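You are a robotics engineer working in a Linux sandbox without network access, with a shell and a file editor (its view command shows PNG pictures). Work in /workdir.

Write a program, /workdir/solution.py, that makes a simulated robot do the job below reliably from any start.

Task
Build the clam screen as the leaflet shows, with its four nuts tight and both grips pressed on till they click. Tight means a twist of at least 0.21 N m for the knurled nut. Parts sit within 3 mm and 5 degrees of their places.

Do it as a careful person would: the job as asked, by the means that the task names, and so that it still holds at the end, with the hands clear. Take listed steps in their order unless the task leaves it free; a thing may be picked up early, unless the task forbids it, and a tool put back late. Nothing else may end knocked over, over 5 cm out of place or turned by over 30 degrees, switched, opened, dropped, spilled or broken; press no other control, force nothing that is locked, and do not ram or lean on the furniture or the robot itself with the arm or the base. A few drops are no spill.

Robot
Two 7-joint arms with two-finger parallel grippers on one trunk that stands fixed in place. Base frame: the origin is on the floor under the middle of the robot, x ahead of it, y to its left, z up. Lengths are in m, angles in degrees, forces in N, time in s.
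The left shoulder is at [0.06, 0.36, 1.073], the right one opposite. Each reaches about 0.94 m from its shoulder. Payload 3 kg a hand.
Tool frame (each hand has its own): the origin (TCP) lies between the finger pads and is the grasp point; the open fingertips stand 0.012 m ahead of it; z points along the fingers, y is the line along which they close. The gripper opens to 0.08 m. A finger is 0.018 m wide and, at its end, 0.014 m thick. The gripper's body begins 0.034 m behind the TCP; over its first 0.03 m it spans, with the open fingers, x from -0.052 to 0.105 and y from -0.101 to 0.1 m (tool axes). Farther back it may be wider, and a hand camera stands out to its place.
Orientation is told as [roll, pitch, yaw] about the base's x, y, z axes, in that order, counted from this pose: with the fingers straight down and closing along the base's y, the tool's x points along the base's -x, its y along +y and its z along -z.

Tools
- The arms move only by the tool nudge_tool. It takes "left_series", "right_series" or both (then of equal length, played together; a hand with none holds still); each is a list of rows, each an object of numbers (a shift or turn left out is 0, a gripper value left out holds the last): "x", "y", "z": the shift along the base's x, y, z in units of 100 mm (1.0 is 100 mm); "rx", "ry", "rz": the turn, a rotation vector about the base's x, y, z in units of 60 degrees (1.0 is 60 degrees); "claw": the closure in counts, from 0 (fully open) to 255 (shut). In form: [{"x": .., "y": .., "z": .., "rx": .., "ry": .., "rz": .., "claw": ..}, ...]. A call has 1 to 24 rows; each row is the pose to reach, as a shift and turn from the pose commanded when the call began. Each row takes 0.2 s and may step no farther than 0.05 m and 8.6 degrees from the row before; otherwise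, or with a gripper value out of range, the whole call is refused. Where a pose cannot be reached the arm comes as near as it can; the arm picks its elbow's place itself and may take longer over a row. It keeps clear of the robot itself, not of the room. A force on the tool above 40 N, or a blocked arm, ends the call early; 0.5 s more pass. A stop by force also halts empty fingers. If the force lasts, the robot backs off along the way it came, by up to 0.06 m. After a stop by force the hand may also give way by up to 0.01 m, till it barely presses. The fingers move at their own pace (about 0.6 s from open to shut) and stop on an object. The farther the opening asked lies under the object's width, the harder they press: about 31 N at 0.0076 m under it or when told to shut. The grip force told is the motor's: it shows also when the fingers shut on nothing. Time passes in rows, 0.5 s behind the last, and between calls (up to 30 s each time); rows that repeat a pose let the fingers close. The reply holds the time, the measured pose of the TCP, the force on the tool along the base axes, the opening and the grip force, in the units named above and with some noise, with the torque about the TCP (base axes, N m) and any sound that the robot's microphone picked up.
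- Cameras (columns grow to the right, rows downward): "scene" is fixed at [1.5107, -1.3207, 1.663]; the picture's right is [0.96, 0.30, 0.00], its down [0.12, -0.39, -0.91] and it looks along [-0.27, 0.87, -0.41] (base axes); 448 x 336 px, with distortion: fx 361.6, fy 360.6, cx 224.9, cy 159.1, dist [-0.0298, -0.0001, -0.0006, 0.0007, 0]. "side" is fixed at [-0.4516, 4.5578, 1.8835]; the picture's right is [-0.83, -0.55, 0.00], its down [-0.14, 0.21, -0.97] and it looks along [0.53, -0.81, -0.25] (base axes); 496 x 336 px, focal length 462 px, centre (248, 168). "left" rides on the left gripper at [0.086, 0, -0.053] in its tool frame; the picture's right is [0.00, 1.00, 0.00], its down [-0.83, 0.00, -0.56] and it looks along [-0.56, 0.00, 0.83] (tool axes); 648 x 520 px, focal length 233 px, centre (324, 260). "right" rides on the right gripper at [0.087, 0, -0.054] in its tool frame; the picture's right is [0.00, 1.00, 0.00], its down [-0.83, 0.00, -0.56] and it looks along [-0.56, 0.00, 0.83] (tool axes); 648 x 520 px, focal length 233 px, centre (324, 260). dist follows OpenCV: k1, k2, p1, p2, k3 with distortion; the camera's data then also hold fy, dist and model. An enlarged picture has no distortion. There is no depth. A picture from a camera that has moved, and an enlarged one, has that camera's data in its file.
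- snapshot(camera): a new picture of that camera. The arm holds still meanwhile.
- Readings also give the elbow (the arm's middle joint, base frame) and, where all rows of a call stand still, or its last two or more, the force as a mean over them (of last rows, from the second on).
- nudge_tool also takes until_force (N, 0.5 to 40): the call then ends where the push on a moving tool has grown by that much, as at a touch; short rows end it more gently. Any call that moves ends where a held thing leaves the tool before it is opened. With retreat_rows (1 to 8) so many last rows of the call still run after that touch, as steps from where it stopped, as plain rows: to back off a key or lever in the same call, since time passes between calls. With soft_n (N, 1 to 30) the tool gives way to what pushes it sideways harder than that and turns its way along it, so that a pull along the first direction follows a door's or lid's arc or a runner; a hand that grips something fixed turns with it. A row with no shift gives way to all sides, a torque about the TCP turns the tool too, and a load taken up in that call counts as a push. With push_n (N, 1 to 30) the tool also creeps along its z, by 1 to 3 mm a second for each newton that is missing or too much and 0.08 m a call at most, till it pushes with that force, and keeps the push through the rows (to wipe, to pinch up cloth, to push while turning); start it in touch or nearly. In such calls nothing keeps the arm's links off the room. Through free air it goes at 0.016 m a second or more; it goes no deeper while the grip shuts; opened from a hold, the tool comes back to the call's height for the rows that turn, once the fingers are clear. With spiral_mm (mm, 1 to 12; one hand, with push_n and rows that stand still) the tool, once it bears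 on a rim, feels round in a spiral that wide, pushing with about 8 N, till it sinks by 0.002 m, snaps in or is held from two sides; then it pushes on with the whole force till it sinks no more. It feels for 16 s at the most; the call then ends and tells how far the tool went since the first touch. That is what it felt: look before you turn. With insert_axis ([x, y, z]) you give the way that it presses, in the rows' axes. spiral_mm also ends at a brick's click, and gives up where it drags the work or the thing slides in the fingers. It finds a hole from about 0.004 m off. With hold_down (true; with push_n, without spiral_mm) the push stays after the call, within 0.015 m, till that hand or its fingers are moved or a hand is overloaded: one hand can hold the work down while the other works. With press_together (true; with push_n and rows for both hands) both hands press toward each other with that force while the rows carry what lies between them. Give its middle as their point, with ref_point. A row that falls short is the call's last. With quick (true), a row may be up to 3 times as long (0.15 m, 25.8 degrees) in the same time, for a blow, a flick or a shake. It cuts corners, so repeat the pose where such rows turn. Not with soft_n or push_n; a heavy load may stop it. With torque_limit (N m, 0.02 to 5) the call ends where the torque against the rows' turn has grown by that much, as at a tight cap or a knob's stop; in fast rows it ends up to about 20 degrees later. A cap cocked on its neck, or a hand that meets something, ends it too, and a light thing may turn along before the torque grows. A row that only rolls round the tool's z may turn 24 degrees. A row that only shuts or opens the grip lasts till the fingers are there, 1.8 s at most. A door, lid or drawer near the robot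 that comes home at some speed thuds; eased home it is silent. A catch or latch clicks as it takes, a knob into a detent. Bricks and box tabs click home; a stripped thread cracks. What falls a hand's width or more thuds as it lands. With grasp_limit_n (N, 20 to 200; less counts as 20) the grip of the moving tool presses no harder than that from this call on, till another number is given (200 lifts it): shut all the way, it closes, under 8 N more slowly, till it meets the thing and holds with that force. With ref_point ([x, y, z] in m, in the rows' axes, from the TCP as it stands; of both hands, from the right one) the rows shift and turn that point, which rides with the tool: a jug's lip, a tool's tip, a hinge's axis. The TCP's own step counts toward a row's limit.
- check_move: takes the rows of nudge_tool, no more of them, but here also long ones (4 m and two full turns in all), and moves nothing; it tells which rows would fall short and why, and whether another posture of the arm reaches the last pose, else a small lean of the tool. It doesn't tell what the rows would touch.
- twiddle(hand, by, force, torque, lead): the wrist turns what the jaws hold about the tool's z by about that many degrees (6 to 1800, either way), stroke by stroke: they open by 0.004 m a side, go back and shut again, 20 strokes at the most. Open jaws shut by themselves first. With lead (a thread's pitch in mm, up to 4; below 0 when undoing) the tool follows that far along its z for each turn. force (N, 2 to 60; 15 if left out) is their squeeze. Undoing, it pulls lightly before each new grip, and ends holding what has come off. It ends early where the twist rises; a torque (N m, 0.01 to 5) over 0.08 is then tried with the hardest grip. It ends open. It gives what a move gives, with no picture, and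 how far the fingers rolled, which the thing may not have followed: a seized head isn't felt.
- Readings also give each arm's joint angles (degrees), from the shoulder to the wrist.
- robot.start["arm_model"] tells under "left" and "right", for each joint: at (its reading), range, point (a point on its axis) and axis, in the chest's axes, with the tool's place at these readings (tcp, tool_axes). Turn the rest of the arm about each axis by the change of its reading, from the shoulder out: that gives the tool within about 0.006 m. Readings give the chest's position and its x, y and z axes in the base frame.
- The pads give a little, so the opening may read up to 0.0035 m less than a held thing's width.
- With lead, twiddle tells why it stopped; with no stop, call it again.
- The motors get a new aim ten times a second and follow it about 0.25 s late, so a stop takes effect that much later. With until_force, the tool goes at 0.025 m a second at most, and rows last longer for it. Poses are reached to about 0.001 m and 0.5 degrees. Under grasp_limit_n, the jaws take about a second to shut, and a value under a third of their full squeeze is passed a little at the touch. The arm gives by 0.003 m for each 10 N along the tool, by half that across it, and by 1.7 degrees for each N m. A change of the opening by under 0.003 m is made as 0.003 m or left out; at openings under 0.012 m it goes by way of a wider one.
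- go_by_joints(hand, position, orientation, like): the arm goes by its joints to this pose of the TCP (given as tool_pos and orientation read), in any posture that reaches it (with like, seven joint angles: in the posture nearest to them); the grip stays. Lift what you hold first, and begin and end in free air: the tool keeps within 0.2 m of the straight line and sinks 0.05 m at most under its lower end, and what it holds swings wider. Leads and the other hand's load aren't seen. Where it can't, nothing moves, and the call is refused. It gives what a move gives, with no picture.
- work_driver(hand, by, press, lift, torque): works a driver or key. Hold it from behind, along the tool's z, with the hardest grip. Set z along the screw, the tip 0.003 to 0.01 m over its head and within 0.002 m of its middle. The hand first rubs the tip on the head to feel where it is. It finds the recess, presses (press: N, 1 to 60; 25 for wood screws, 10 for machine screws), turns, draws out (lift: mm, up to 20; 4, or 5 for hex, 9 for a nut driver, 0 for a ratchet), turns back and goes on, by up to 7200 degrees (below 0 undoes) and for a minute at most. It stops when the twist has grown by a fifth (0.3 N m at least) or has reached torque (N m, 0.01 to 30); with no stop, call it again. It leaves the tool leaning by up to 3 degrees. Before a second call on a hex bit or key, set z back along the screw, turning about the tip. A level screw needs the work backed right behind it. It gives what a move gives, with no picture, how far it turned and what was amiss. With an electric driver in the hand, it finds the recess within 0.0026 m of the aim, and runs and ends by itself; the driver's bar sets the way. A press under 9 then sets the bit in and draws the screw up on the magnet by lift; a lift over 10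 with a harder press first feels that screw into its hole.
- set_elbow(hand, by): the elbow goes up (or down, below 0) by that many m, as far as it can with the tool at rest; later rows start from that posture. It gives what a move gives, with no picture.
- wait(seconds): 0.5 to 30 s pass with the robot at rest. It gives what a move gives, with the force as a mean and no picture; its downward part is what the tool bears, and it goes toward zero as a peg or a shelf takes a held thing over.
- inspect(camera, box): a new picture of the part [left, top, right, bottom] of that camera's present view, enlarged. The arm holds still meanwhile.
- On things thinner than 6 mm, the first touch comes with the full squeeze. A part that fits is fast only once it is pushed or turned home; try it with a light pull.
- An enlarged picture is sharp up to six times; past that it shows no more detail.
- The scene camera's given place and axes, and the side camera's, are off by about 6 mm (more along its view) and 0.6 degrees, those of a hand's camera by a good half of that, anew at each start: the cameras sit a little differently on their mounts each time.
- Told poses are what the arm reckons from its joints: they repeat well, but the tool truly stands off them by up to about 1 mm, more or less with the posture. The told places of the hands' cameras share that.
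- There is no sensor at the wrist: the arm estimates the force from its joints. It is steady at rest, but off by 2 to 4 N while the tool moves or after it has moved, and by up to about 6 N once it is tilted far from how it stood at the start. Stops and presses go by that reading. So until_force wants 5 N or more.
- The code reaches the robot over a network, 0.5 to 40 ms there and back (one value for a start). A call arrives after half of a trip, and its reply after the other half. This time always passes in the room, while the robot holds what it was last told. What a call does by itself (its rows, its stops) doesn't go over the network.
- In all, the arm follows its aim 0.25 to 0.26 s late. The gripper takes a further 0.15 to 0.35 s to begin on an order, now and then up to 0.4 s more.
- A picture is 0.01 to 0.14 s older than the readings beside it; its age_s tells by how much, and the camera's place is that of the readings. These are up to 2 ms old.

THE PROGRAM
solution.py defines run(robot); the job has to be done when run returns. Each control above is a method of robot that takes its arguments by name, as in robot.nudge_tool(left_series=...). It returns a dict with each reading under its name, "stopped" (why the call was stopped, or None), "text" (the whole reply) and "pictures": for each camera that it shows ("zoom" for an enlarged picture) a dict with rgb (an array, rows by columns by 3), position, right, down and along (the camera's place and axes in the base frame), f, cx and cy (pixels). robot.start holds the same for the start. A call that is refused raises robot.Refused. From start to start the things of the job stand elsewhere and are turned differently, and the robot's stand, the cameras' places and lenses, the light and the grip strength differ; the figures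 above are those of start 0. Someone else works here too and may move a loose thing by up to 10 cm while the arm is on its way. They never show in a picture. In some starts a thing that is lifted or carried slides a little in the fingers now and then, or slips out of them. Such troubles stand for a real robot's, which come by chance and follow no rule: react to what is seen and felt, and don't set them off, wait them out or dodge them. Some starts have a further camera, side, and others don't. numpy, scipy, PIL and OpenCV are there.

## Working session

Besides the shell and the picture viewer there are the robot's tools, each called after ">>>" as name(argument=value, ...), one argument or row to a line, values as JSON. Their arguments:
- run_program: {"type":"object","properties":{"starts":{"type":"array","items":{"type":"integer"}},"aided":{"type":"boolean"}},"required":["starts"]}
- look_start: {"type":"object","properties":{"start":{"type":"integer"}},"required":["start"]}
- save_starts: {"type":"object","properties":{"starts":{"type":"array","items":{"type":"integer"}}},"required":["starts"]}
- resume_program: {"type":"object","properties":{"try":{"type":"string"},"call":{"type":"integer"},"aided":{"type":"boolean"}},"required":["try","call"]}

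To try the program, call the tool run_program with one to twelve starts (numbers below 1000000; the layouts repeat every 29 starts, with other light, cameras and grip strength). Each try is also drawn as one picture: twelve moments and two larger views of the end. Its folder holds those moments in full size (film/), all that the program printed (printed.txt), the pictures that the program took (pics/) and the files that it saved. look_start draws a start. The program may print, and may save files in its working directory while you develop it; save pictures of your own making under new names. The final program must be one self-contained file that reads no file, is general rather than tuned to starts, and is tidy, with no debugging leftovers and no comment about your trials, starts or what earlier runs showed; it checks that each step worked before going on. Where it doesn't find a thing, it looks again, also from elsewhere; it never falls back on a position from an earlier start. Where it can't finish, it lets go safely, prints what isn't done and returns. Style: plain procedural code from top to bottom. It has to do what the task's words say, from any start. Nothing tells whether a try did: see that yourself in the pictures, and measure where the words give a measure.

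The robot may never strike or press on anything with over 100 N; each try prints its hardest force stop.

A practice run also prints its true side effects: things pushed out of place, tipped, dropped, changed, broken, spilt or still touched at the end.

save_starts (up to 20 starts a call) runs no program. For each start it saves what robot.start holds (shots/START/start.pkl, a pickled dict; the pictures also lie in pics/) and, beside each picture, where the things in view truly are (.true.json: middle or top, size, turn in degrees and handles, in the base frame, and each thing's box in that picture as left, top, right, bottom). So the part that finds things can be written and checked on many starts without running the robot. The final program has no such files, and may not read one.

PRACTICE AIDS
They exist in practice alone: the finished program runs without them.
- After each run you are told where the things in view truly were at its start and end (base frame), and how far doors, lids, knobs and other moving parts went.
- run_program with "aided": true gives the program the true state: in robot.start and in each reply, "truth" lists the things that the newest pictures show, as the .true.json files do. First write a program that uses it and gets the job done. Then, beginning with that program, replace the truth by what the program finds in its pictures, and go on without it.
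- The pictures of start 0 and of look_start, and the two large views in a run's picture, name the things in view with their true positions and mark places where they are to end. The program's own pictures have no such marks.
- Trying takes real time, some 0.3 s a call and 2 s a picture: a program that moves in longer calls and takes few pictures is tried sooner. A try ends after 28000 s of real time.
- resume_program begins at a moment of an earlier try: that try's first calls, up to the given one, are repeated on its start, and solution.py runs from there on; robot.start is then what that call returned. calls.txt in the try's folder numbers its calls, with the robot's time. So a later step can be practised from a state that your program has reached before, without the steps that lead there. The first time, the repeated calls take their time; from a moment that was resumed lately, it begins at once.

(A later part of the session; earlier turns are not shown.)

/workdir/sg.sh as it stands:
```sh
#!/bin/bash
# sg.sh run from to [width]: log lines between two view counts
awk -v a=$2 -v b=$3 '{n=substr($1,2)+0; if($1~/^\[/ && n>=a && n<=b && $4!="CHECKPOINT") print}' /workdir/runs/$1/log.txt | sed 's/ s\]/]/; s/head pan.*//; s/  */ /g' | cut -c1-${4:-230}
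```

>>> run_program(
  starts=[7,28,14,15,16,17,18,19,20,21,22,23],
  aided=true,
)

```text
start 7: the program ran to its end; ended at 1677 s after 656 calls; force stops 0; side effects: cs nut1 on the floor; picture: runs/025_start7/film.png
truly, at the start (base frame, m): screen frame middle [0.794, -0.082, 0.749], turned -89.0 degrees; notched strip middle [0.784, 0.09, 0.731], turned -178.0 degrees; clamp strip middle [0.766, 0.182, 0.736], turned 1.0 degrees; notched strip middle [0.765, 0.236, 0.74], turned 1.0 degrees; clamp strip middle [0.726, 0.368, 0.727], turned -37.0 degrees; screen bar middle [0.613, -0.426, 0.738], turned 13.0 degrees; screen bar middle [0.654, -0.416, 0.738], turned 13.0 degrees; screen bar middle [0.696, -0.406, 0.738], turned 13.0 degrees; screen bar middle [0.738, -0.396, 0.738], turned 13.0 degrees; screen bar middle [0.78, -0.386, 0.738], turned 13.0 degrees; screen bar middle [0.822, -0.376, 0.738], turned 13.0 degrees; screen bar middle [0.865, -0.366, 0.738], turned -167.0 degrees; hand grip middle [0.585, 0.038, 0.732], turned -10.0 degrees; hand grip middle [0.573, -0.148, 0.732], turned -17.0 degrees; knurled nut middle [0.577, -0.051, 0.729], turned -70.0 degrees; knurled nut middle [0.597, -0.265, 0.729], turned -54.0 degrees
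truly, at the end (base frame, m): screen frame middle [0.626, -0.091, 0.749], turned -89.0 degrees; notched strip middle [0.711, -0.089, 0.748], turned -89.0 degrees; clamp strip middle [0.54, -0.092, 0.76], turned -89.0 degrees; notched strip middle [0.541, -0.092, 0.748], turned -89.0 degrees; clamp strip middle [0.711, -0.09, 0.76], turned -89.0 degrees; screen bar middle [0.627, -0.157, 0.752], turned -89.0 degrees; screen bar middle [0.629, -0.189, 0.752], turned -89.0 degrees; screen bar middle [0.627, -0.123, 0.752], turned -89.0 degrees; screen bar middle [0.626, -0.091, 0.752], turned -89.0 degrees; screen bar middle [0.626, -0.057, 0.752], turned 91.0 degrees; screen bar middle [0.625, -0.025, 0.752], turned 91.0 degrees; screen bar middle [0.624, 0.008, 0.752], turned -89.0 degrees; hand grip middle [0.775, 0.427, 0.732], turned -75.0 degrees; hand grip middle [0.683, -0.52, 0.732], turned 22.0 degrees; knurled nut middle [0.539, 0.043, 0.774], turned -119.0 degrees; knurled nut middle [0.713, -0.225, 0.774], turned 129.0 degrees
Not in place or not fast: nut, grip, grip.

start 28: the program ran to its end; ended at 2828 s after 719 calls; force stops 0; side effects: none; picture: runs/025_start28/film.png
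truly, at the start (base frame, m): screen frame middle [0.765, -0.074, 0.749], turned -86.0 degrees; notched strip middle [0.864, 0.129, 0.731], turned -177.0 degrees; clamp strip middle [0.795, 0.219, 0.736], turned 2.0 degrees; notched strip middle [0.793, 0.273, 0.74], turned 2.0 degrees; clamp strip middle [0.778, 0.39, 0.731], turned -148.0 degrees; screen bar middle [0.622, -0.367, 0.738], turned -4.0 degrees; screen bar middle [0.664, -0.37, 0.738], turned -4.0 degrees; screen bar middle [0.707, -0.373, 0.738], turned -4.0 degrees; screen bar middle [0.75, -0.377, 0.738], turned -4.0 degrees; screen bar middle [0.793, -0.38, 0.738], turned -4.0 degrees; screen bar middle [0.836, -0.383, 0.738], turned -4.0 degrees; screen bar middle [0.88, -0.387, 0.738], turned 176.0 degrees; hand grip middle [0.583, -0.063, 0.732], turned -52.0 degrees; hand grip middle [0.585, -0.203, 0.732], turned 89.0 degrees; knurled nut middle [0.537, -0.313, 0.729], turned 62.0 degrees; knurled nut middle [0.608, 0.014, 0.729], turned 146.0 degrees
truly, at the end (base frame, m): screen frame middle [0.631, -0.065, 0.749], turned -89.0 degrees; notched strip middle [0.716, -0.062, 0.748], turned 91.0 degrees; clamp strip middle [0.715, -0.064, 0.76], turned -89.0 degrees; notched strip middle [0.545, -0.066, 0.748], turned -89.0 degrees; clamp strip middle [0.545, -0.067, 0.76], turned -89.0 degrees; screen bar middle [0.632, -0.13, 0.752], turned -89.0 degrees; screen bar middle [0.633, -0.163, 0.752], turned -89.0 degrees; screen bar middle [0.631, -0.097, 0.752], turned 91.0 degrees; screen bar middle [0.631, -0.064, 0.752], turned -89.0 degrees; screen bar middle [0.63, -0.031, 0.752], turned -89.0 degrees; screen bar middle [0.628, 0.002, 0.752], turned -89.0 degrees; screen bar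 middle [0.628, 0.035, 0.752], turned 91.0 degrees; hand grip middle [0.706, 0.435, 0.732], turned -74.0 degrees; hand grip middle [0.679, -0.53, 0.732], turned 65.0 degrees; knurled nut middle [0.719, -0.198, 0.774], turned -150.0 degrees; knurled nut middle [0.713, 0.072, 0.774], turned 101.0 degrees
Not in place or not fast: nut, grip, grip.

start 14: the program ran to its end; ended at 1592 s after 627 calls; force stops 0; side effects: none; picture: runs/025_start14/film.png
truly, at the start (base frame, m): screen frame middle [0.775, -0.024, 0.749], turned -90.0 degrees; notched strip middle [0.744, 0.163, 0.74], turned -1.0 degrees; clamp strip middle [0.744, 0.217, 0.736], turned -1.0 degrees; notched strip middle [0.745, 0.271, 0.74], turned -1.0 degrees; clamp strip middle [0.717, 0.41, 0.724], turned -167.0 degrees; screen bar middle [0.659, -0.383, 0.738], turned 2.0 degrees; screen bar middle [0.702, -0.382, 0.738], turned 2.0 degrees; screen bar middle [0.745, -0.38, 0.738], turned 2.0 degrees; screen bar middle [0.788, -0.378, 0.738], turned 2.0 degrees; screen bar middle [0.831, -0.376, 0.738], turned 2.0 degrees; screen bar middle [0.874, -0.374, 0.738], turned 2.0 degrees; screen bar middle [0.918, -0.372, 0.738], turned -178.0 degrees; hand grip middle [0.624, -0.039, 0.732], turned -70.0 degrees; hand grip middle [0.579, -0.29, 0.732], turned 30.0 degrees; knurled nut middle [0.58, 0.029, 0.729], turned 22.0 degrees; knurled nut middle [0.561, 0.11, 0.729], turned 127.0 degrees
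truly, at the end (base frame, m): screen frame middle [0.635, -0.039, 0.749], turned -90.0 degrees; notched strip middle [0.55, -0.04, 0.748], turned 90.0 degrees; clamp strip middle [0.72, -0.039, 0.76], turned -90.0 degrees; notched strip middle [0.721, -0.04, 0.748], turned -90.0 degrees; clamp strip middle [0.549, -0.038, 0.76], turned 90.0 degrees; screen bar middle [0.636, -0.106, 0.752], turned -90.0 degrees; screen bar middle [0.636, -0.138, 0.752], turned -90.0 degrees; screen bar middle [0.636, -0.073, 0.752], turned -90.0 degrees; screen bar middle [0.636, -0.04, 0.752], turned -90.0 degrees; screen bar middle [0.636, -0.007, 0.752], turned -90.0 degrees; screen bar middle [0.634, 0.026, 0.752], turned 90.0 degrees; screen bar middle [0.635, 0.059, 0.752], turned -90.0 degrees; hand grip middle [0.635, 0.099, 0.77], turned 90.0 degrees; hand grip middle [0.635, -0.177, 0.77], turned -90.0 degrees; knurled nut middle [0.55, 0.096, 0.774], turned -160.0 degrees; knurled nut middle [0.72, 0.096, 0.774], turned -67.0 degrees
The screen is built.

start 15: the program ran to its end; ended at 1736 s after 658 calls; force stops 1, the hardest at 40 N; side effects: none; picture: runs/025_start15/film.png
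truly, at the start (base frame, m): screen frame middle [0.784, 0.042, 0.749], turned -90.0 degrees; notched strip middle [0.766, 0.28, 0.74], turned -5.0 degrees; clamp strip middle [0.771, 0.334, 0.736], turned -5.0 degrees; notched strip middle [0.775, 0.388, 0.74], turned -5.0 degrees; clamp strip middle [0.851, 0.487, 0.727], turned 10.0 degrees; screen bar middle [0.639, -0.246, 0.738], turned -21.0 degrees; screen bar middle [0.679, -0.261, 0.738], turned -21.0 degrees; screen bar middle [0.719, -0.277, 0.738], turned -21.0 degrees; screen bar middle [0.759, -0.293, 0.738], turned -21.0 degrees; screen bar middle [0.799, -0.308, 0.738], turned -21.0 degrees; screen bar middle [0.839, -0.324, 0.738], turned -21.0 degrees; screen bar middle [0.881, -0.34, 0.738], turned 159.0 degrees; hand grip middle [0.584, 0.139, 0.732], turned 94.0 degrees; hand grip middle [0.555, -0.11, 0.732], turned 120.0 degrees; knurled nut middle [0.526, 0.189, 0.729], turned 79.0 degrees; knurled nut middle [0.601, -0.012, 0.729], turned 79.0 degrees
truly, at the end (base frame, m): screen frame middle [0.661, 0.029, 0.749], turned -90.0 degrees; notched strip middle [0.746, 0.029, 0.748], turned -90.0 degrees; clamp strip middle [0.746, 0.029, 0.76], turned -90.0 degrees; notched strip middle [0.576, 0.03, 0.748], turned -90.0 degrees; clamp strip middle [0.576, 0.03, 0.76], turned -90.0 degrees; screen bar middle [0.661, -0.069, 0.752], turned -90.0 degrees; screen bar middle [0.661, -0.036, 0.752], turned -90.0 degrees; screen bar middle [0.661, -0.003, 0.752], turned -90.0 degrees; screen bar middle [0.661, 0.03, 0.752], turned -90.0 degrees; screen bar middle [0.661, 0.063, 0.752], turned -90.0 degrees; screen bar middle [0.662, 0.096, 0.752], turned -90.0 degrees; screen bar middle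 [0.661, 0.129, 0.752], turned 90.0 degrees; hand grip middle [0.661, 0.167, 0.77], turned 81.0 degrees; hand grip middle [0.661, -0.109, 0.77], turned -79.0 degrees; knurled nut middle [0.746, 0.164, 0.774], turned -77.0 degrees; knurled nut middle [0.576, -0.106, 0.774], turned -127.0 degrees
The screen is built.

start 16: the program ran to its end; ended at 1694 s after 649 calls; force stops 0; side effects: none; picture: runs/025_start16/film.png
truly, at the start (base frame, m): screen frame middle [0.79, 0.005, 0.749], turned -94.0 degrees; notched strip middle [0.7, 0.214, 0.74], turned -1.0 degrees; clamp strip middle [0.692, 0.494, 0.724], turned -170.0 degrees; notched strip middle [0.68, 0.295, 0.74], turned -14.0 degrees; clamp strip middle [0.703, 0.376, 0.736], turned -1.0 degrees; screen bar middle [0.618, -0.277, 0.738], turned -6.0 degrees; screen bar middle [0.661, -0.282, 0.738], turned -6.0 degrees; screen bar middle [0.704, -0.286, 0.738], turned -6.0 degrees; screen bar middle [0.747, -0.291, 0.738], turned -6.0 degrees; screen bar middle [0.789, -0.295, 0.738], turned -6.0 degrees; screen bar middle [0.832, -0.3, 0.738], turned -6.0 degrees; screen bar middle [0.876, -0.304, 0.738], turned 174.0 degrees; hand grip middle [0.545, -0.135, 0.732], turned 78.0 degrees; hand grip middle [0.614, -0.126, 0.732], turned -19.0 degrees; knurled nut middle [0.621, 0.125, 0.729], turned -178.0 degrees; knurled nut middle [0.635, -0.052, 0.729], turned -179.0 degrees
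truly, at the end (base frame, m): screen frame middle [0.654, 0.019, 0.749], turned -94.0 degrees; notched strip middle [0.569, 0.026, 0.748], turned -94.0 degrees; clamp strip middle [0.569, 0.025, 0.76], turned 86.0 degrees; notched strip middle [0.739, 0.012, 0.748], turned -95.0 degrees; clamp strip middle [0.739, 0.013, 0.76], turned -94.0 degrees; screen bar middle [0.646, -0.079, 0.752], turned -95.0 degrees; screen bar middle [0.649, -0.047, 0.752], turned 85.0 degrees; screen bar middle [0.65, -0.014, 0.752], turned -95.0 degrees; screen bar middle [0.653, 0.019, 0.752], turned -95.0 degrees; screen bar middle [0.656, 0.052, 0.752], turned -95.0 degrees; screen bar middle [0.659, 0.085, 0.752], turned 85.0 degrees; screen bar middle [0.66, 0.118, 0.752], turned 85.0 degrees; hand grip middle [0.665, 0.157, 0.77], turned -106.0 degrees; hand grip middle [0.643, -0.118, 0.77], turned 83.0 degrees; knurled nut middle [0.559, -0.109, 0.774], turned 139.0 degrees; knurled nut middle [0.749, 0.147, 0.774], turned -143.0 degrees
The screen is built.

start 17: the program ran to its end; ended at 1624 s after 613 calls; force stops 0; side effects: none; picture: runs/025_start17/film.png
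truly, at the start (base frame, m): screen frame middle [0.792, -0.122, 0.749], turned -69.0 degrees; notched strip middle [0.764, 0.136, 0.74], turned 0.0 degrees; clamp strip middle [0.764, 0.19, 0.736], turned 0.0 degrees; notched strip middle [0.764, 0.244, 0.74], turned 0.0 degrees; clamp strip middle [0.762, 0.339, 0.731], turned -14.0 degrees; screen bar middle [0.608, -0.45, 0.738], turned 7.0 degrees; screen bar middle [0.65, -0.444, 0.738], turned 7.0 degrees; screen bar middle [0.693, -0.439, 0.738], turned 7.0 degrees; screen bar middle [0.736, -0.433, 0.738], turned 7.0 degrees; screen bar middle [0.778, -0.428, 0.738], turned 7.0 degrees; screen bar middle [0.821, -0.422, 0.738], turned 7.0 degrees; screen bar middle [0.865, -0.417, 0.738], turned -173.0 degrees; hand grip middle [0.751, 0.081, 0.732], turned 174.0 degrees; hand grip middle [0.526, -0.344, 0.732], turned -14.0 degrees; knurled nut middle [0.588, 0.01, 0.729], turned -44.0 degrees; knurled nut middle [0.604, -0.202, 0.729], turned 38.0 degrees
truly, at the end (base frame, m): screen frame middle [0.632, -0.059, 0.749], turned -90.0 degrees; notched strip middle [0.547, -0.06, 0.748], turned -89.0 degrees; clamp strip middle [0.547, -0.06, 0.76], turned -89.0 degrees; notched strip middle [0.718, -0.058, 0.748], turned -90.0 degrees; clamp strip middle [0.718, -0.058, 0.76], turned -90.0 degrees; screen bar middle [0.631, -0.026, 0.752], turned 91.0 degrees; screen bar middle [0.635, -0.158, 0.752], turned -89.0 degrees; screen bar middle [0.633, -0.125, 0.752], turned 91.0 degrees; screen bar middle [0.634, -0.092, 0.752], turned -89.0 degrees; screen bar middle [0.634, -0.059, 0.752], turned -89.0 degrees; screen bar middle [0.632, 0.006, 0.752], turned 91.0 degrees; screen bar middle [0.631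, 0.039, 0.752], turned -89.0 degrees; hand grip middle [0.631, 0.079, 0.77], turned 79.0 degrees; hand grip middle [0.633, -0.197, 0.77], turned -89.0 degrees; knurled nut middle [0.548, -0.195, 0.774], turned 83.0 degrees; knurled nut middle [0.718, -0.193, 0.774], turned 179.0 degrees
The screen is built.

start 18: the program ran to its end; ended at 1638 s after 646 calls; force stops 0; side effects: none; picture: runs/025_start18/film.png
truly, at the start (base frame, m): screen frame middle [0.794, -0.07, 0.749], turned -100.0 degrees; notched strip middle [0.714, 0.17, 0.74], turned 3.0 degrees; clamp strip middle [0.712, 0.224, 0.736], turned 3.0 degrees; notched strip middle [0.727, 0.404, 0.728], turned 3.0 degrees; clamp strip middle [0.707, 0.332, 0.736], turned 3.0 degrees; screen bar middle [0.566, -0.381, 0.738], turned -1.0 degrees; screen bar middle [0.609, -0.382, 0.738], turned -1.0 degrees; screen bar middle [0.652, -0.382, 0.738], turned -1.0 degrees; screen bar middle [0.695, -0.383, 0.738], turned -1.0 degrees; screen bar middle [0.738, -0.384, 0.738], turned -1.0 degrees; screen bar middle [0.781, -0.384, 0.738], turned -1.0 degrees; screen bar middle [0.825, -0.385, 0.738], turned 179.0 degrees; hand grip middle [0.625, -0.227, 0.732], turned -176.0 degrees; hand grip middle [0.544, -0.027, 0.732], turned 162.0 degrees; knurled nut middle [0.581, 0.042, 0.729], turned 75.0 degrees; knurled nut middle [0.608, -0.128, 0.729], turned -102.0 degrees
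truly, at the end (base frame, m): screen frame middle [0.639, -0.03, 0.749], turned -89.0 degrees; notched strip middle [0.554, -0.032, 0.748], turned -89.0 degrees; clamp strip middle [0.553, -0.031, 0.76], turned -89.0 degrees; notched strip middle [0.725, -0.028, 0.748], turned -89.0 degrees; clamp strip middle [0.723, -0.029, 0.761], turned -89.0 degrees; screen bar middle [0.641, -0.096, 0.752], turned -89.0 degrees; screen bar middle [0.642, -0.129, 0.751], turned -89.0 degrees; screen bar middle [0.64, -0.063, 0.752], turned -89.0 degrees; screen bar middle [0.64, -0.03, 0.752], turned -89.0 degrees; screen bar middle [0.638, 0.003, 0.752], turned -89.0 degrees; screen bar middle [0.638, 0.036, 0.752], turned -89.0 degrees; screen bar middle [0.637, 0.069, 0.752], turned -89.0 degrees; hand grip middle [0.641, -0.168, 0.77], turned -90.0 degrees; hand grip middle [0.636, 0.108, 0.77], turned 80.0 degrees; knurled nut middle [0.721, 0.107, 0.774], turned 79.0 degrees; knurled nut middle [0.556, -0.166, 0.774], turned 4.0 degrees
The screen is built.

start 19: the program ran to its end; ended at 388 s after 172 calls; force stops 0; side effects: none; picture: runs/025_start19/film.png
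truly, at the start (base frame, m): screen frame middle [0.784, -0.124, 0.749], turned -94.0 degrees; notched strip middle [0.73, 0.129, 0.74], turned 0.0 degrees; clamp strip middle [0.73, 0.183, 0.736], turned 0.0 degrees; notched strip middle [0.73, 0.237, 0.74], turned 0.0 degrees; clamp strip middle [0.738, 0.333, 0.732], turned 168.0 degrees; screen bar middle [0.589, -0.405, 0.738], turned 1.0 degrees; screen bar middle [0.632, -0.404, 0.738], turned 1.0 degrees; screen bar middle [0.675, -0.403, 0.738], turned 1.0 degrees; screen bar middle [0.718, -0.402, 0.738], turned 1.0 degrees; screen bar middle [0.761, -0.401, 0.738], turned 1.0 degrees; screen bar middle [0.804, -0.4, 0.738], turned 1.0 degrees; screen bar middle [0.849, -0.399, 0.738], turned -179.0 degrees; hand grip middle [0.833, 0.073, 0.732], turned -3.0 degrees; hand grip middle [0.625, -0.117, 0.732], turned -87.0 degrees; knurled nut middle [0.617, 0.074, 0.729], turned -150.0 degrees; knurled nut middle [0.639, 0.005, 0.729], turned -149.0 degrees
truly, at the end (base frame, m): screen frame middle [0.784, -0.124, 0.749], turned -94.0 degrees; notched strip middle [0.73, 0.129, 0.74], turned 0.0 degrees; clamp strip middle [0.73, 0.183, 0.736], turned 0.0 degrees; notched strip middle [0.73, 0.237, 0.74], turned 0.0 degrees; clamp strip middle [0.738, 0.333, 0.732], turned 168.0 degrees; screen bar middle [0.589, -0.405, 0.738], turned 1.0 degrees; screen bar middle [0.632, -0.404, 0.738], turned 1.0 degrees; screen bar middle [0.675, -0.403, 0.738], turned 1.0 degrees; screen bar middle [0.718, -0.402, 0.738], turned 1.0 degrees; screen bar middle [0.761, -0.401, 0.738], turned 1.0 degrees; screen bar middle [0.804, -0.4, 0.738], turned 1.0 degrees; screen bar middle [0.849, -0.399, 0.738],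 turned -179.0 degrees; hand grip middle [0.833, 0.073, 0.732], turned -3.0 degrees; hand grip middle [0.669, -0.606, 0.732], turned 58.0 degrees; knurled nut middle [0.635, 0.417, 0.729], turned -55.0 degrees; knurled nut middle [0.728, 0.397, 0.729], turned 34.0 degrees
Not in place or not fast: notched strip, notched strip, bar,

start 20: the program ran to its end; ended at 1650 s after 632 calls; force stops 0; side effects: none; picture: runs/025_start20/film.png
truly, at the start (base frame, m): screen frame middle [0.772, -0.068, 0.749], turned -89.0 degrees; notched strip middle [0.812, 0.165, 0.74], turned 5.0 degrees; clamp strip middle [0.807, 0.219, 0.736], turned 5.0 degrees; notched strip middle [0.802, 0.273, 0.74], turned 5.0 degrees; clamp strip middle [0.771, 0.384, 0.731], turned -26.0 degrees; screen bar middle [0.583, -0.473, 0.738], turned 7.0 degrees; screen bar middle [0.626, -0.468, 0.738], turned 7.0 degrees; screen bar middle [0.669, -0.462, 0.738], turned 7.0 degrees; screen bar middle [0.711, -0.457, 0.738], turned 7.0 degrees; screen bar middle [0.754, -0.452, 0.738], turned 7.0 degrees; screen bar middle [0.797, -0.446, 0.738], turned 7.0 degrees; screen bar middle [0.841, -0.441, 0.738], turned -173.0 degrees; hand grip middle [0.58, 0.163, 0.732], turned 25.0 degrees; hand grip middle [0.53, -0.257, 0.732], turned -19.0 degrees; knurled nut middle [0.603, -0.174, 0.729], turned -91.0 degrees; knurled nut middle [0.566, -0.025, 0.729], turned -16.0 degrees
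truly, at the end (base frame, m): screen frame middle [0.634, -0.041, 0.749], turned -90.0 degrees; notched strip middle [0.549, -0.04, 0.748], turned -90.0 degrees; clamp strip middle [0.549, -0.041, 0.76], turned -90.0 degrees; notched strip middle [0.72, -0.04, 0.748], turned -90.0 degrees; clamp strip middle [0.719, -0.041, 0.76], turned -90.0 degrees; screen bar middle [0.635, -0.106, 0.752], turned -90.0 degrees; screen bar middle [0.635, -0.139, 0.752], turned -90.0 degrees; screen bar middle [0.635, -0.073, 0.752], turned -90.0 degrees; screen bar middle [0.635, -0.04, 0.752], turned -90.0 degrees; screen bar middle [0.635, -0.007, 0.752], turned -90.0 degrees; screen bar middle [0.635, 0.026, 0.752], turned 90.0 degrees; screen bar middle [0.635, 0.059, 0.752], turned -90.0 degrees; hand grip middle [0.634, 0.097, 0.77], turned 99.0 degrees; hand grip middle [0.635, -0.179, 0.77], turned -91.0 degrees; knurled nut middle [0.55, -0.176, 0.774], turned -128.0 degrees; knurled nut middle [0.719, 0.095, 0.774], turned -11.0 degrees
The screen is built.

start 21: the program ran to its end; ended at 1559 s after 598 calls; force stops 0; side effects: none; picture: runs/025_start21/film.png
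truly, at the start (base frame, m): screen frame middle [0.77, -0.05, 0.749], turned -90.0 degrees; notched strip middle [0.762, 0.168, 0.74], turned -12.0 degrees; clamp strip middle [0.773, 0.221, 0.736], turned -12.0 degrees; notched strip middle [0.785, 0.274, 0.74], turned -12.0 degrees; clamp strip middle [0.684, 0.419, 0.724], turned 5.0 degrees; screen bar middle [0.637, -0.394, 0.738], turned 2.0 degrees; screen bar middle [0.68, -0.393, 0.738], turned 2.0 degrees; screen bar middle [0.723, -0.392, 0.738], turned 2.0 degrees; screen bar middle [0.766, -0.39, 0.738], turned 2.0 degrees; screen bar middle [0.809, -0.389, 0.738], turned 2.0 degrees; screen bar middle [0.852, -0.388, 0.738], turned 2.0 degrees; screen bar middle [0.896, -0.386, 0.738], turned -178.0 degrees; hand grip middle [0.584, 0.031, 0.732], turned 5.0 degrees; hand grip middle [0.827, -0.251, 0.732], turned -14.0 degrees; knurled nut middle [0.573, 0.194, 0.729], turned -178.0 degrees; knurled nut middle [0.552, 0.083, 0.729], turned -96.0 degrees
truly, at the end (base frame, m): screen frame middle [0.639, -0.03, 0.749], turned -90.0 degrees; notched strip middle [0.554, -0.03, 0.748], turned 90.0 degrees; clamp strip middle [0.554, -0.03, 0.76], turned -90.0 degrees; notched strip middle [0.725, -0.031, 0.748], turned -90.0 degrees; clamp strip middle [0.725, -0.031, 0.76], turned 90.0 degrees; screen bar middle [0.64, -0.097, 0.752], turned -90.0 degrees; screen bar middle [0.64, -0.13, 0.752], turned -90.0 degrees; screen bar middle [0.639, -0.064, 0.752], turned -90.0 degrees; screen bar middle [0.64, -0.031, 0.752], turned -90.0 degrees; screen bar middle [0.641, 0.002, 0.752], turned -90.0 degrees; screen bar middle [0.639, 0.036, 0.752], turned -90.0 degrees; screen bar middle [0.639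, 0.069, 0.752], turned -90.0 degrees; hand grip middle [0.64, 0.108, 0.77], turned 93.0 degrees; hand grip middle [0.638, -0.168, 0.77], turned -88.0 degrees; knurled nut middle [0.555, 0.105, 0.774], turned -171.0 degrees; knurled nut middle [0.725, 0.104, 0.774], turned 124.0 degrees
The screen is built.

start 22: the program ran to its end; ended at 1697 s after 664 calls; force stops 0; side effects: none; picture: runs/025_start22/film.png
truly, at the start (base frame, m): screen frame middle [0.795, -0.08, 0.749], turned -99.0 degrees; notched strip middle [0.73, 0.129, 0.74], turned 0.0 degrees; clamp strip middle [0.781, 0.187, 0.733], turned 175.0 degrees; notched strip middle [0.732, 0.342, 0.728], turned 176.0 degrees; clamp strip middle [0.789, 0.26, 0.733], turned -3.0 degrees; screen bar middle [0.619, -0.45, 0.738], turned 2.0 degrees; screen bar middle [0.662, -0.448, 0.738], turned 2.0 degrees; screen bar middle [0.705, -0.446, 0.738], turned 2.0 degrees; screen bar middle [0.748, -0.445, 0.738], turned 2.0 degrees; screen bar middle [0.791, -0.443, 0.738], turned 2.0 degrees; screen bar middle [0.834, -0.441, 0.738], turned 2.0 degrees; screen bar middle [0.878, -0.439, 0.738], turned -178.0 degrees; hand grip middle [0.621, 0.01, 0.732], turned -140.0 degrees; hand grip middle [0.688, -0.278, 0.732], turned 150.0 degrees; knurled nut middle [0.622, -0.052, 0.729], turned -117.0 degrees; knurled nut middle [0.586, -0.278, 0.729], turned -137.0 degrees
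truly, at the end (base frame, m): screen frame middle [0.628, -0.061, 0.749], turned -89.0 degrees; notched strip middle [0.543, -0.062, 0.748], turned 91.0 degrees; clamp strip middle [0.712, -0.06, 0.76], turned 91.0 degrees; notched strip middle [0.713, -0.059, 0.748], turned 91.0 degrees; clamp strip middle [0.542, -0.062, 0.76], turned 91.0 degrees; screen bar middle [0.63, -0.126, 0.752], turned -89.0 degrees; screen bar middle [0.63, -0.159, 0.752], turned -89.0 degrees; screen bar middle [0.629, -0.094, 0.752], turned 91.0 degrees; screen bar middle [0.627, -0.061, 0.752], turned -89.0 degrees; screen bar middle [0.628, -0.028, 0.752], turned -89.0 degrees; screen bar middle [0.627, 0.006, 0.752], turned 91.0 degrees; screen bar middle [0.626, 0.038, 0.752], turned 91.0 degrees; hand grip middle [0.63, -0.199, 0.77], turned -164.0 degrees; hand grip middle [0.625, 0.077, 0.77], turned -89.0 degrees; knurled nut middle [0.54, 0.073, 0.774], turned -145.0 degrees; knurled nut middle [0.715, -0.194, 0.774], turned -63.0 degrees
The screen is built.

start 23: the program ran to its end; ended at 1588 s after 615 calls; force stops 0; side effects: none; picture: runs/025_start23/film.png
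truly, at the start (base frame, m): screen frame middle [0.806, -0.03, 0.749], turned -101.0 degrees; notched strip middle [0.746, 0.217, 0.74], turned -16.0 degrees; clamp strip middle [0.761, 0.269, 0.736], turned -16.0 degrees; notched strip middle [0.775, 0.321, 0.74], turned -16.0 degrees; clamp strip middle [0.748, 0.434, 0.727], turned 146.0 degrees; screen bar middle [0.631, -0.364, 0.738], turned -1.0 degrees; screen bar middle [0.674, -0.364, 0.738], turned -1.0 degrees; screen bar middle [0.717, -0.365, 0.738], turned -1.0 degrees; screen bar middle [0.76, -0.366, 0.738], turned -1.0 degrees; screen bar middle [0.803, -0.366, 0.738], turned -1.0 degrees; screen bar middle [0.846, -0.367, 0.738], turned -1.0 degrees; screen bar middle [0.89, -0.368, 0.738], turned 179.0 degrees; hand grip middle [0.629, 0.133, 0.732], turned -5.0 degrees; hand grip middle [0.603, 0.103, 0.732], turned 3.0 degrees; knurled nut middle [0.616, 0.047, 0.729], turned 22.0 degrees; knurled nut middle [0.613, -0.091, 0.729], turned 176.0 degrees
truly, at the end (base frame, m): screen frame middle [0.65, 0.019, 0.749], turned -99.0 degrees; notched strip middle [0.734, 0.006, 0.748], turned -99.0 degrees; clamp strip middle [0.566, 0.033, 0.76], turned -99.0 degrees; notched strip middle [0.566, 0.032, 0.748], turned -99.0 degrees; clamp strip middle [0.734, 0.006, 0.76], turned 81.0 degrees; screen bar middle [0.655, 0.052, 0.752], turned -99.0 degrees; screen bar middle [0.634, -0.078, 0.752], turned -99.0 degrees; screen bar middle [0.64, -0.046, 0.752], turned 81.0 degrees; screen bar middle [0.645, -0.013, 0.752], turned -99.0 degrees; screen bar middle [0.65, 0.02, 0.752], turned -99.0 degrees; screen bar middle [0.66, 0.084, 0.752], turned 81.0 degrees; screen bar middle [0.665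, 0.117, 0.752], turned 81.0 degrees; hand grip middle [0.672, 0.155, 0.77], turned 89.0 degrees; hand grip middle [0.628, -0.117, 0.77], turned -110.0 degrees; knurled nut middle [0.755, 0.139, 0.774], turned -18.0 degrees; knurled nut middle [0.588, 0.166, 0.774], turned 157.0 degrees
The screen is built.
```

```bash
cd /workdir && cp -r src src_v4 && python3 lg.py 025 1300
```

```text
7 |sh@17 |sh@19 |sh@21 |sh@23 |sh@25 |sh@27 |DRAG |UP@33 |Rbl@37  |Lbl@42  |Rba@47  |Rba@52  |Rba@57  |Rba@62  |Rba@67  |Rba@72  |Rba@77  |Lre@82  |Lre@87  |Lnu@92 6.5 tw tw tw T |Rnu@97 6.4 tw tw T |Lnu@102 5.7 tw tw tw T |Rnu@107 ! 4 (right hand): the held thing left t! <<stopped in row 4 (right hand): the held thin@109 c542>> |Rnu@113 !heard: thud! ! 6 (right hand): the held thing left t! <<stopped in row 6 (right hand): the held thin@115 c563>> |sh@119 |Rnu@121 6.3 !heard: thud, thud, thud, thud! !heard: thud! tw !stopped: it turns too hard, or the str! tw <<a nut is not on its stud tighten < screw_dow@127 c618>> <<a nut is not in sight fill < build@131 c631>> <<a nut is not in sight fill < build@135 c642>> <<a nut is not in sight fill < build@139 c653>> END 1677s
14 |sh@18 |sh@20 |sh@22 |sh@24 |DRAG |Lbl@30  |Lbl@35  |Rba@40 drawn  |Rba@45  |Rba@50  |Rba@55  |Rba@60  |Rba@65  |Rba@70  |Lre@75  |Lre@80  |Lnu@85 6.1 tw tw tw T |Rnu@90 5.8 tw tw T |Lnu@95 5.6 tw tw T |sh@100 |Rnu@102 6.2 tw tw tw T |Lgr@107 7.6 t-0.2 !heard: snap! p-1.3 |Rgr@113 7.9 t0.3 !heard: snap! p-1.1 END 1592s
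15 |sh@17 |sh@19 |sh@21 |sh@23 |DRAG |Lbl@29  |Lbl@34  |Rba@39  |Rba@44  |Rba@49  |Rba@54  |Rba@59  |Rba@64  |Rba@69  |Lre@74  |Lre@79 14.5 17.0 <<the frame is not where it was seen sight_fra@87 c340>> |Lre@91  |Lnu@96 5.7 tw tw tw T |Rnu@101 6.5 tw tw tw T |Lnu@106 6.1 tw tw tw T |Rnu@111 6.7 tw tw tw T |Lgr@116 7.8 t0.0 !heard: snap! p-0.9 |Rgr@122 7.9 t0.8 !heard: snap! p-0.4 END 1736s
16 |sh@18 |sh@20 |sh@22 <<the fingers do not hold the nut check_hold <@24 c74>> |sh@28 |sh@30 |sh@32 |DRAG |Lbl@38  |Lbl@43  |Rba@48  |Rba@53  |Rba@58  |Rba@63  |Rba@68  |Rba@73  |Rba@78  |Lre@83  |Lre@88  |Lnu@93 5.5 tw tw tw T |Rnu@98 5.5 tw tw T |Rnu@103 9.0 tw tw tw T |Lnu@108 5.4 tw tw tw T |Rgr@113 8.5 t0.3 !heard: snap! p-0.7 |Lgr@119 8.8 t0.1 !heard: snap! p-1.2 END 1694s
17 |sh@17 |sh@19 |sh@21 |sh@23 |DRAG |Lbl@29  |Lbl@34  |Rba@39  |Rba@44  |Rba@49  |Rba@54  |Rba@59  |Rba@64  |Rba@69  |Lre@74  |Lre@79  |Lnu@84 6.5 tw tw tw T |Rnu@89 6.2 tw tw tw T |Rnu@94 6.0 tw tw tw T |Lnu@99 5.8 tw tw T |Lgr@104 8.5 t-0.3 !heard: snap! p-1.4 |Rgr@110 8.5 t0.0 !heard: snap! p-1.4 END 1624s
18 |sh@18 |sh@20 |sh@22 |sh@24 |sh@26 |DRAG |Lbl@32  |Lbl@37  |Rba@42  |Rba@47  |Rba@52  |Rba@57  |Rba@62  |Rba@67  |Rba@72  |Lre@77  |Lre@82  |Lnu@87 6.2 tw tw tw T |Rnu@92 <<the fingers do not hold the nut check_hold <@94 c405>> |Rnu@98 5.7 tw tw T |Lnu@103 6.3 tw tw tw T |Rnu@108 6.5 tw tw T |Lgr@113 8.0 t0.0 !heard: snap! p-1.1 |Rgr@119 8.5 t-0.3 !heard: snap! p-1.5 END 1638s
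19 |sh@17 |sh@19 |sh@21 ! 8 (right hand): the held thing left t! <<stopped in row 8 (right hand): the held thin@23 c73>> |sh@27 |sh@29 |sh@31 <<a grip cannot be moved shift_part < bring_fr@33 c122>> <<a grip cannot be moved shift_part < bring_fr@37 c135>> <<a grip cannot be moved shift_part < bring_fr@41 c146>> <<a grip cannot be moved shift_part < bring_fr@45 c158>> <<a grip cannot be moved shift_part < bring_fr@49 c169>> END 388s
20 |sh@18 |sh@20 |sh@22 |sh@24 |DRAG |Lbl@30  |Lbl@35  |Rba@40  |Rba@45  |Rba@50  |Rba@55  |Rba@60  |Rba@65  |Rba@70  |Lre@75  |Lre@80  |Lnu@85 5.4 tw tw tw T |Rnu@90 6.5 tw tw tw T |Lnu@95 6.0 tw tw tw T |Rnu@100 5.6 tw tw tw T |sh@105 |Lgr@107 7.6 t-0.2 !heard: snap! p-1.3 |sh@113 |Rgr@115 8.2 t-0.0 !heard: snap! p-1.3 END 1650s
21 |sh@17 |sh@19 |sh@21 |DRAG |Lbl@27  |Lbl@32  |Rba@37  |Rba@42  |Rba@47  |Rba@52  |Rba@57  |Rba@62  |Rba@67  |Lre@72  |Lre@77  |Lnu@82 6.1 tw tw tw T |Rnu@87 5.8 tw tw tw T |Lnu@92 5.8 tw tw T |Rnu@97 6.5 tw tw tw T |Lgr@102 8.0 t-0.6 !heard: snap! p-1.9 |Rgr@108 7.9 t0.0 !heard: snap! p-1.4 END 1559s
22 |sh@17 <<the fingers do not hold the grip check_hold @19 c46>> |sh@23 |sh@25 |sh@27 |DRAG |Lbl@33  |Lbl@38  |Rba@43  |Rba@48  |Rba@53  |Rba@58  |Rba@63  |Rba@68  |Rba@73  |Lre@78  |Lre@83  |Lnu@88 5.9 tw tw tw T |Rnu@93 6.0 tw tw tw T |Lnu@98 6.2 tw tw tw T |Rnu@103 5.6 tw tw T |Rgr@108 7.7 t0.5 !heard: snap! p-0.8 |Lgr@114 ! 6 (left hand): the held thing left th! <<stopped in row 6 (left hand): the held thing@116 c594>> |Lgr@120 ! 6 (left hand): the held thing left th! <<stopped in row 6 (left hand): the held thing@122 c616>> |Lgr@126 8.1 t-0.2 !heard: snap! p-1.3 END 1697s
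23 |sh@17 |sh@19 |sh@21 |sh@23 |DRAG |Lbl@29  |Lbl@34  |Rba@39  |Rba@44  |Rba@49  |Rba@54  |Rba@59  |Rba@64  |Rba@69  |Lre@74  |Lre@79  |Lnu@84 6.1 tw tw tw T |Rnu@89 6.0 tw tw T |Rnu@94 6.5 tw tw tw T |Rnu@99 5.7 tw tw tw T |Lgr@104 8.2 t0.3 !heard: snap! p-1.2 |Rgr@110 8.7 t0.0 !heard: snap! p-1.2 END 1588s
28 |sh@18 |sh@20 |sh@22 |sh@24 |sh@26 |DRAG |UP@32 |Rbl@36  |Lbl@41  |Rba@46  |Rba@51  |Rba@56  |Rba@61  |Rba@66  |Rba@71  |Rba@76  |Lre@81  |Lre@86  |Rnu@91 <<the fingers do not hold the nut check_hold <@93 c374>> |Lnu@97 5.9 tw tw tw T |Rnu@102 6.5 tw tw T |Rnu@107 5.8 tw tw T |Lnu@112 ! 4 (left hand): the held thing left th! <<stopped in row 4 (left hand): the held thing@114 c557>> |Rnu@118 ! 6 (right hand): the held thing left t! <<stopped in row 6 (right hand): the held thin@120 c576>> <<the nut has left the fingers carry < set_dow@120 c577>> |Lnu@124 6.6 tw tw tw tw tw tw tw <<a nut does not get tight screw_down < fasten@130 c632>> tw tw tw tw tw tw tw <<a nut does not get tight screw_down < fasten@136 c664>> tw tw tw !stopped: it turns too hard, or the str! tw <<a nut is not on its stud tighten < screw_dow@142 c694>> <<a nut cannot be moved shift_part < fill < bu@146 c706>> <<a nut is not in sight fill < build@150 c717>> END 2828s
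```

```bash
cd /workdir && ./sg.sh 025_start7 107 128 215 | grep -v "lie\|seated"; echo; ./sg.sh 025_start28 112 146 215 | grep -v "lie\|seated" | awk '!/twiddle/ || (c++%4==0)'
```

```text
[107 c531 1315s] twists 30.8 [False, False, False, False, True, True, True] [-119.0]
[107 c532 1316s] plan 2.28 right nut [ 0.7424 -0.5437 0.7292] y164.90 t-0.2 nut [ 0.5445 -0.2286 0.774 ] y11.27 t-0.0 [ 1. -0. 0.]
[109 c537 1323s] take right nut [ 0.7424 -0.5437 0.7292] y164.90 t-0.2 -> nut [ 0.7434 -0.5439 0.729 ] y164.90 t-0.1 seen 1.00 miss 0.49 E-0,-1,0 t0 hold [0. 0. 0.0055] 0.042 2.19
[109 c540 1328s] gripped r [ 0.7432 -0.5439 0.7342] off [-0.2 0. -0.3] F [-1.3, 0.4, 0.4] T [0.13, -0.17, 0.19] w 0.027 31.1 
[109 c542 1331s] !! nudge_tool stopped in row 4 (right hand): the held thing left the tool; the commanded pose is now the measured one
[109 c542 1331s] TROUBLE stopped in row 4 (right hand): the held thing left the tool; the commanded pose is now the measured one travel < hover < put_in < fill < build
[113 c553 1352s] stock frame [ 0.6255 -0.0903 0.73 ] y91.15 t-0.1 seen 0.82 miss 0.84 nu gr gr ['E1,-1,0 t0', 'E-0,0,0 y-80 t88', 'E1,-0,-0 y7 t88']
[113 c553 1352s] plan 2.291 right nut [ 0.7449 -0.545 0.7289] y0.00 t0.0 seen 1.00 miss 0.11 nut [ 0.5432 -0.2269 0.7742] y11.15 t-0.1 [-0. -0. 0.]
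[115 c558 1362s] take right nut [ 0.7449 -0.545 0.7289] y0.00 t0.0 seen 1.00 miss 0.11 -> nut [ 0.746 -0.5448 0.729 ] y0.00 t0.0 seen 1.00 miss 0.41 E0,-1,-0 t0 hold [0. 0. 0.0055] 0.042 2.201
[115 c561 1367s] gripped r [ 0.7462 -0.545 0.7347] off [ 0.2 -0.2 0.2] F [-1.0, 0.2, 1.3] T [0.01, -0.11, 0.08] w 0.0275 31.1 
[115 c563 1370s] !! nudge_tool heard: thud
[115 c563 1370s] !! nudge_tool stopped in row 6 (right hand): the held thing left the tool; the commanded pose is now the measured one
[115 c563 1370s] TROUBLE stopped in row 6 (right hand): the held thing left the tool; the commanded pose is now the measured one travel < hover < put_in < fill < build
[119 c573 1389s] stock frame [ 0.6257 -0.0903 0.7305] y91.11 t0.0 seen 0.80 miss 1.02 nu gr gr ['E3,-4,0 t180', 'E0,1,-1 y-80 t88', 'E1,-1,0 y8 t88']
[119 c573 1389s] shift right 3.091 nut [ 0.724 -0.638 0.729] y-22.72 t0.0
[121 c578 1401s] take right nut [ 0.8243 -0.6395 0.7285] y0.00 t0.0 seen 1.00 miss 0.04 -> nut [ 0.8311 -0.6434 0.7248] y0.00 t0.0 seen 1.00 miss 0.16 E-4,-1,4 t180 hold [0.0019 0. 0.0072] 0.042 2.829
[121 c581 1406s] gripped r [ 0.8311 -0.6434 0.7343] off [ 0. -0. 2.1] F [-1.9, 0.5, 3.3] T [0.12, -0.11, 0.12] w 0.027 30.8 
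[121 c584 1414s] set r [ 0.7241 -0.6379 0.7368] off [ 0.1 0.1 -0.1] F [-1.4, 0.5, -1.5] T [0.02, -0.07, -0.07] w 0.027 30.7 
[121 c586 1417s] plan 2.33 right nut [ 0.7241 -0.6379 0.7294] y-22.53 t0.2 nut [ 0.5434 -0.2269 0.7745] y151.11 t0.0 [-0. -0. 0.]
[123 c591 1424s] take right nut [ 0.7241 -0.6379 0.7294] y-22.53 t0.2 -> nut [ 0.7182 -0.6339 0.7243] y-22.53 t0.2 seen 1.00 miss 0.24 - hold [0. 0. 0.0055] 0.042 2.239
[123 c594 1430s] gripped r [ 0.7186 -0.6344 0.7325] off [ 0.4 -0.5 2.7] F [-1.1, -0.2, 4.8] T [0.03, -0.18, 0.2] w 0.027 30.3 
[124 c598 1438s] nut depth 11.0
[124 c598 1438s] carried nut E-1,2,8 t180 w 0.027 30.1
[125 c600 1440s] nut depth 11.0
[125 c600 1440s] carried nut E-1,2,8 t180 w 0.027 31.4
[125 c600 1440s] frame frame [ 0.626 -0.0901 0.73 ] y91.03 t0.0 seen 0.97 miss 0.44 E1,-1,0 y-0 t0 [0.17 0.1 1.31]
[125 c602 1442s] entry r [ 0.5434 -0.2267 0.7999] off [-0.1 -0.1 -0.1] F [-1.3, 1.0, -0.8] T [-0.09, -0.18, 0.15] w 0.027 30.8 
[125 c604 1448s] felt 7.6 [-1.2 0. -1.7] False
[125 c605 1449s] down 6.3 [-0.5 -0.2 3.5] False
[125 c606 1451s] !! nudge_tool heard: thud, thud, thud, thud
[125 c607 1453s] !! nudge_tool heard: thud
[127 c612 1457s] frame frame [ 0.6255 -0.0903 0.73 ] y90.98 t0.0 seen 0.90 miss 0.68 E2,-1,0 y0 t0 [0.14 0.1 1.43]
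[127 c615 1529s] twiddle r [ 0.5429 -0.2265 0.7828] off [0. 0. 0.] F [-0.7, 0.4, -1.4] T [-0.14, -0.1, 0.15] w 0.0123 0 fingers rolled: 561.0 | strokes: 9
[127 c616 1595s] !! twiddle stopped: it turns too hard, or the strokes slip, at about 0.14 N m
[127 c616 1595s] twiddle r [ 0.5418 -0.2268 0.7823] off [0. 0. 0.] F [-0.4, 1.0, -1.0] T [0.05, -0.05, 0.16] w 0.0125 0.1 it turns too hard, or the strokes slip, at about 0.14 N m fingers rolled: 484.0 | strokes: 10
[127 c618 1600s] TROUBLE a nut is not on its stud tighten < screw_down < fasten < build

[112 c546 1341s] twists 37.9 [False, False, False, False, True, True, True] [43.0]
[112 c547 1343s] plan 1.841 left nut [0.6129 0.1692 0.7292] y-0.00 t-0.0 seen 1.00 miss 0.35 nut [ 0.5489 -0.1972 0.774 ] y151.04 t0.0 [-0. 0. 0.]
[114 c552 1351s] take left nut [0.6129 0.1692 0.7292] y-0.00 t-0.0 seen 1.00 miss 0.35 -> nut [0.613 0.1688 0.729 ] y0.00 t0.0 seen 1.00 miss 0.39 E0,0,-0 t0 hold [0. 0. 0.0055] 0.042 1.769
[114 c555 1356s] gripped l [0.6132 0.1688 0.7341] off [ 0.2 0. -0.4] F [-0.7, 1.0, -0.6] T [-0.1, -0.02, 0.23] w 0.0267 37.8 
[114 c557 1359s] !! nudge_tool stopped in row 4 (left hand): the held thing left the tool; the commanded pose is now the measured one
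[114 c557 1359s] TROUBLE stopped in row 4 (left hand): the held thing left the tool; the commanded pose is now the measured one travel < hover < put_in < fill < build
[118 c567 1378s] stock frame [ 0.6308 -0.061 0.7301] y90.76 t0.0 seen 0.86 miss 0.78 nu gr gr ['X', 'E-0,-0,0 y79 t88', 'E-1,1,-1 y-80 t88']
[118 c567 1378s] plan 2.546 right nut [0.6637 0.1234 0.7285] y-0.00 t-0.0 seen 0.99 miss 0.39 nut [ 0.5477 -0.1971 0.774 ] y-149.24 t0.0 [-0. 0. 0.]
[120 c572 1390s] take right nut [0.6637 0.1234 0.7285] y-0.00 t-0.0 seen 0.99 miss 0.39 -> nut [0.6629 0.124 0.729 ] y0.00 t-0.0 seen 0.71 miss 1.55 E0,-1,0 t180 hold [0. 0. 0.0055] 0.042 2.467
[120 c575 1396s] gripped r [0.6623 0.1242 0.7351] off [-0.6 0.2 0.6] F [-1.2, 0.5, 1.0] T [-0.25, -0.18, 0.12] w 0.0269 37.6 
[120 c576 1397s] !! nudge_tool stopped in row 6 (right hand): the held thing left the tool; the commanded pose is now the measured one
[120 c576 1397s] TROUBLE stopped in row 6 (right hand): the held thing left the tool; the commanded pose is now the measured one move < lift < fill < build
[120 c577 1399s] TROUBLE the nut has left the fingers carry < set_down < free_hands
[124 c589 1422s] stock frame [ 0.631 -0.0608 0.7301] y90.87 t-0.0 seen 0.85 miss 0.67 nu gr gr ['X', 'E-0,-1,-1 y79 t88', 'E-1,1,-1 y-80 t88']
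[124 c589 1422s] plan 2.588 left nut [0.6639 0.1226 0.7285] y-0.00 t0.0 seen 1.00 miss 0.21 nut [ 0.5481 -0.1971 0.7742] y110.87 t-0.0 [ 0. -0. 0.]
[126 c596 1438s] take left nut [0.6639 0.1226 0.7285] y-0.00 t0.0 seen 1.00 miss 0.21 -> nut [0.6637 0.1252 0.7245] y-0.00 t0.0 seen 0.96 miss 0.44 X hold [0. 0. 0.0055] 0.042 2.516
[126 c599 1443s] gripped l [0.6641 0.1252 0.7323] off [0.4 0. 2.3] F [1.1, 2.2, 3.7] T [0.03, 0.13, 0.08] w 0.0268 38 
[127 c603 1453s] nut depth 10.5
[127 c603 1453s] carried nut E3,1,8 t180 w 0.0268 38.1
[128 c605 1454s] nut depth 10.5
[128 c605 1454s] carried nut E3,1,7 t180 w 0.0268 37.1
[128 c605 1454s] frame frame [ 0.6316 -0.0616 0.73 ] y90.78 t-0.0 seen 0.99 miss 0.18 E0,1,0 y0 t0 [0.08 0.11 1.2 ]
[128 c607 1456s] entry l [ 0.5483 -0.1973 0.7994] off [-0.2 0.5 -0.1] F [-2.0, 1.3, 1.1] T [-0.02, -0.07, 0.15] w 0.0268 37.7 
[128 c609 1462s] felt 7.7 [-0.1 1.8 -1.2] False
[128 c610 1463s] down 6.6 [0.3 4. 4.4] False
[130 c619 1477s] frame frame [ 0.6307 -0.0608 0.73 ] y90.98 t-0.0 seen 0.94 miss 0.58 E1,-0,0 y0 t0 [0.13 0.1 1.53]
[130 c622 1550s] twiddle r [ 0.5499 -0.1978 0.783 ] off [0. 0. 0.] F [-1.9, 0.9, 2.3] T [-0.11, -0.17, 0.08] w 0.0123 0.1 fingers rolled: 720.0 | strokes: 8
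[130 c629 1811s] twiddle r [ 0.5494 -0.1987 0.7837] off [0. 0. 0.] F [-3.6, -0.5, 1.4] T [0.04, -0.38, 0.13] w 0.0123 0.1 fingers rolled: 484.0 | strokes: 9
[130 c632 1939s] TROUBLE a nut does not get tight screw_down < fasten < build
[134 c644 1962s] stock frame [ 0.6304 -0.0624 0.7296] y90.95 t-0.0 seen 0.86 miss 0.77 gr gr ['E-0,0,0 y79 t88', 'E-1,0,-0 y-80 t88']
[136 c650 1972s] frame frame [ 0.6306 -0.0622 0.73 ] y90.90 t-0.0 seen 0.90 miss 0.64 E0,0,0 y0 t0 [0.16 0.14 1.62]
[136 c655 2109s] twiddle r [ 0.5476 -0.1989 0.7853] off [0. 0. 0.] F [0.6, 0.7, 1.2] T [-0.12, 0.16, 0.13] w 0.0122 0 fingers rolled: 500.0 | strokes: 9
[136 c662 2386s] twiddle r [ 0.5471 -0.199 0.7876] off [0. 0. 0.] F [-1.2, -0.3, 2.8] T [-0.12, -0.16, 0.09] w 0.0122 0 fingers rolled: 500.0 | strokes: 11
[136 c664 2448s] TROUBLE a nut does not get tight screw_down < fasten < build
[140 c679 2476s] stock frame [ 0.6293 -0.0629 0.7298] y90.83 t-0.0 seen 0.84 miss 0.75 gr gr ['E-0,-0,-0 y79 t88', 'E-1,0,-1 y-80 t88']
[142 c684 2486s] frame frame [ 0.6296 -0.0624 0.73 ] y91.08 t0.0 seen 0.97 miss 0.41 E1,-1,0 y-0 t0 [0.11 0.2 2.24]
[142 c691 2684s] twiddle r [ 0.5484 -0.2006 0.7851] off [0. 0. 0.] F [-0.5, 0.3, -0.6] T [-0.05, -0.06, 0.16] w 0.0122 0 fingers rolled: 690.0 | strokes: 7
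[142 c694 2775s] TROUBLE a nut is not on its stud tighten < screw_down < fasten < build
[146 c706 2797s] stock frame [ 0.6297 -0.0643 0.7301] y91.37 t-0.1 seen 0.85 miss 0.83 nu gr gr ['X', 'E-0,-2,-1 y79 t88', 'E-1,0,-0 y-80 t88']
[146 c706 2797s] TROUBLE a nut cannot be moved shift_part < fill < build
```

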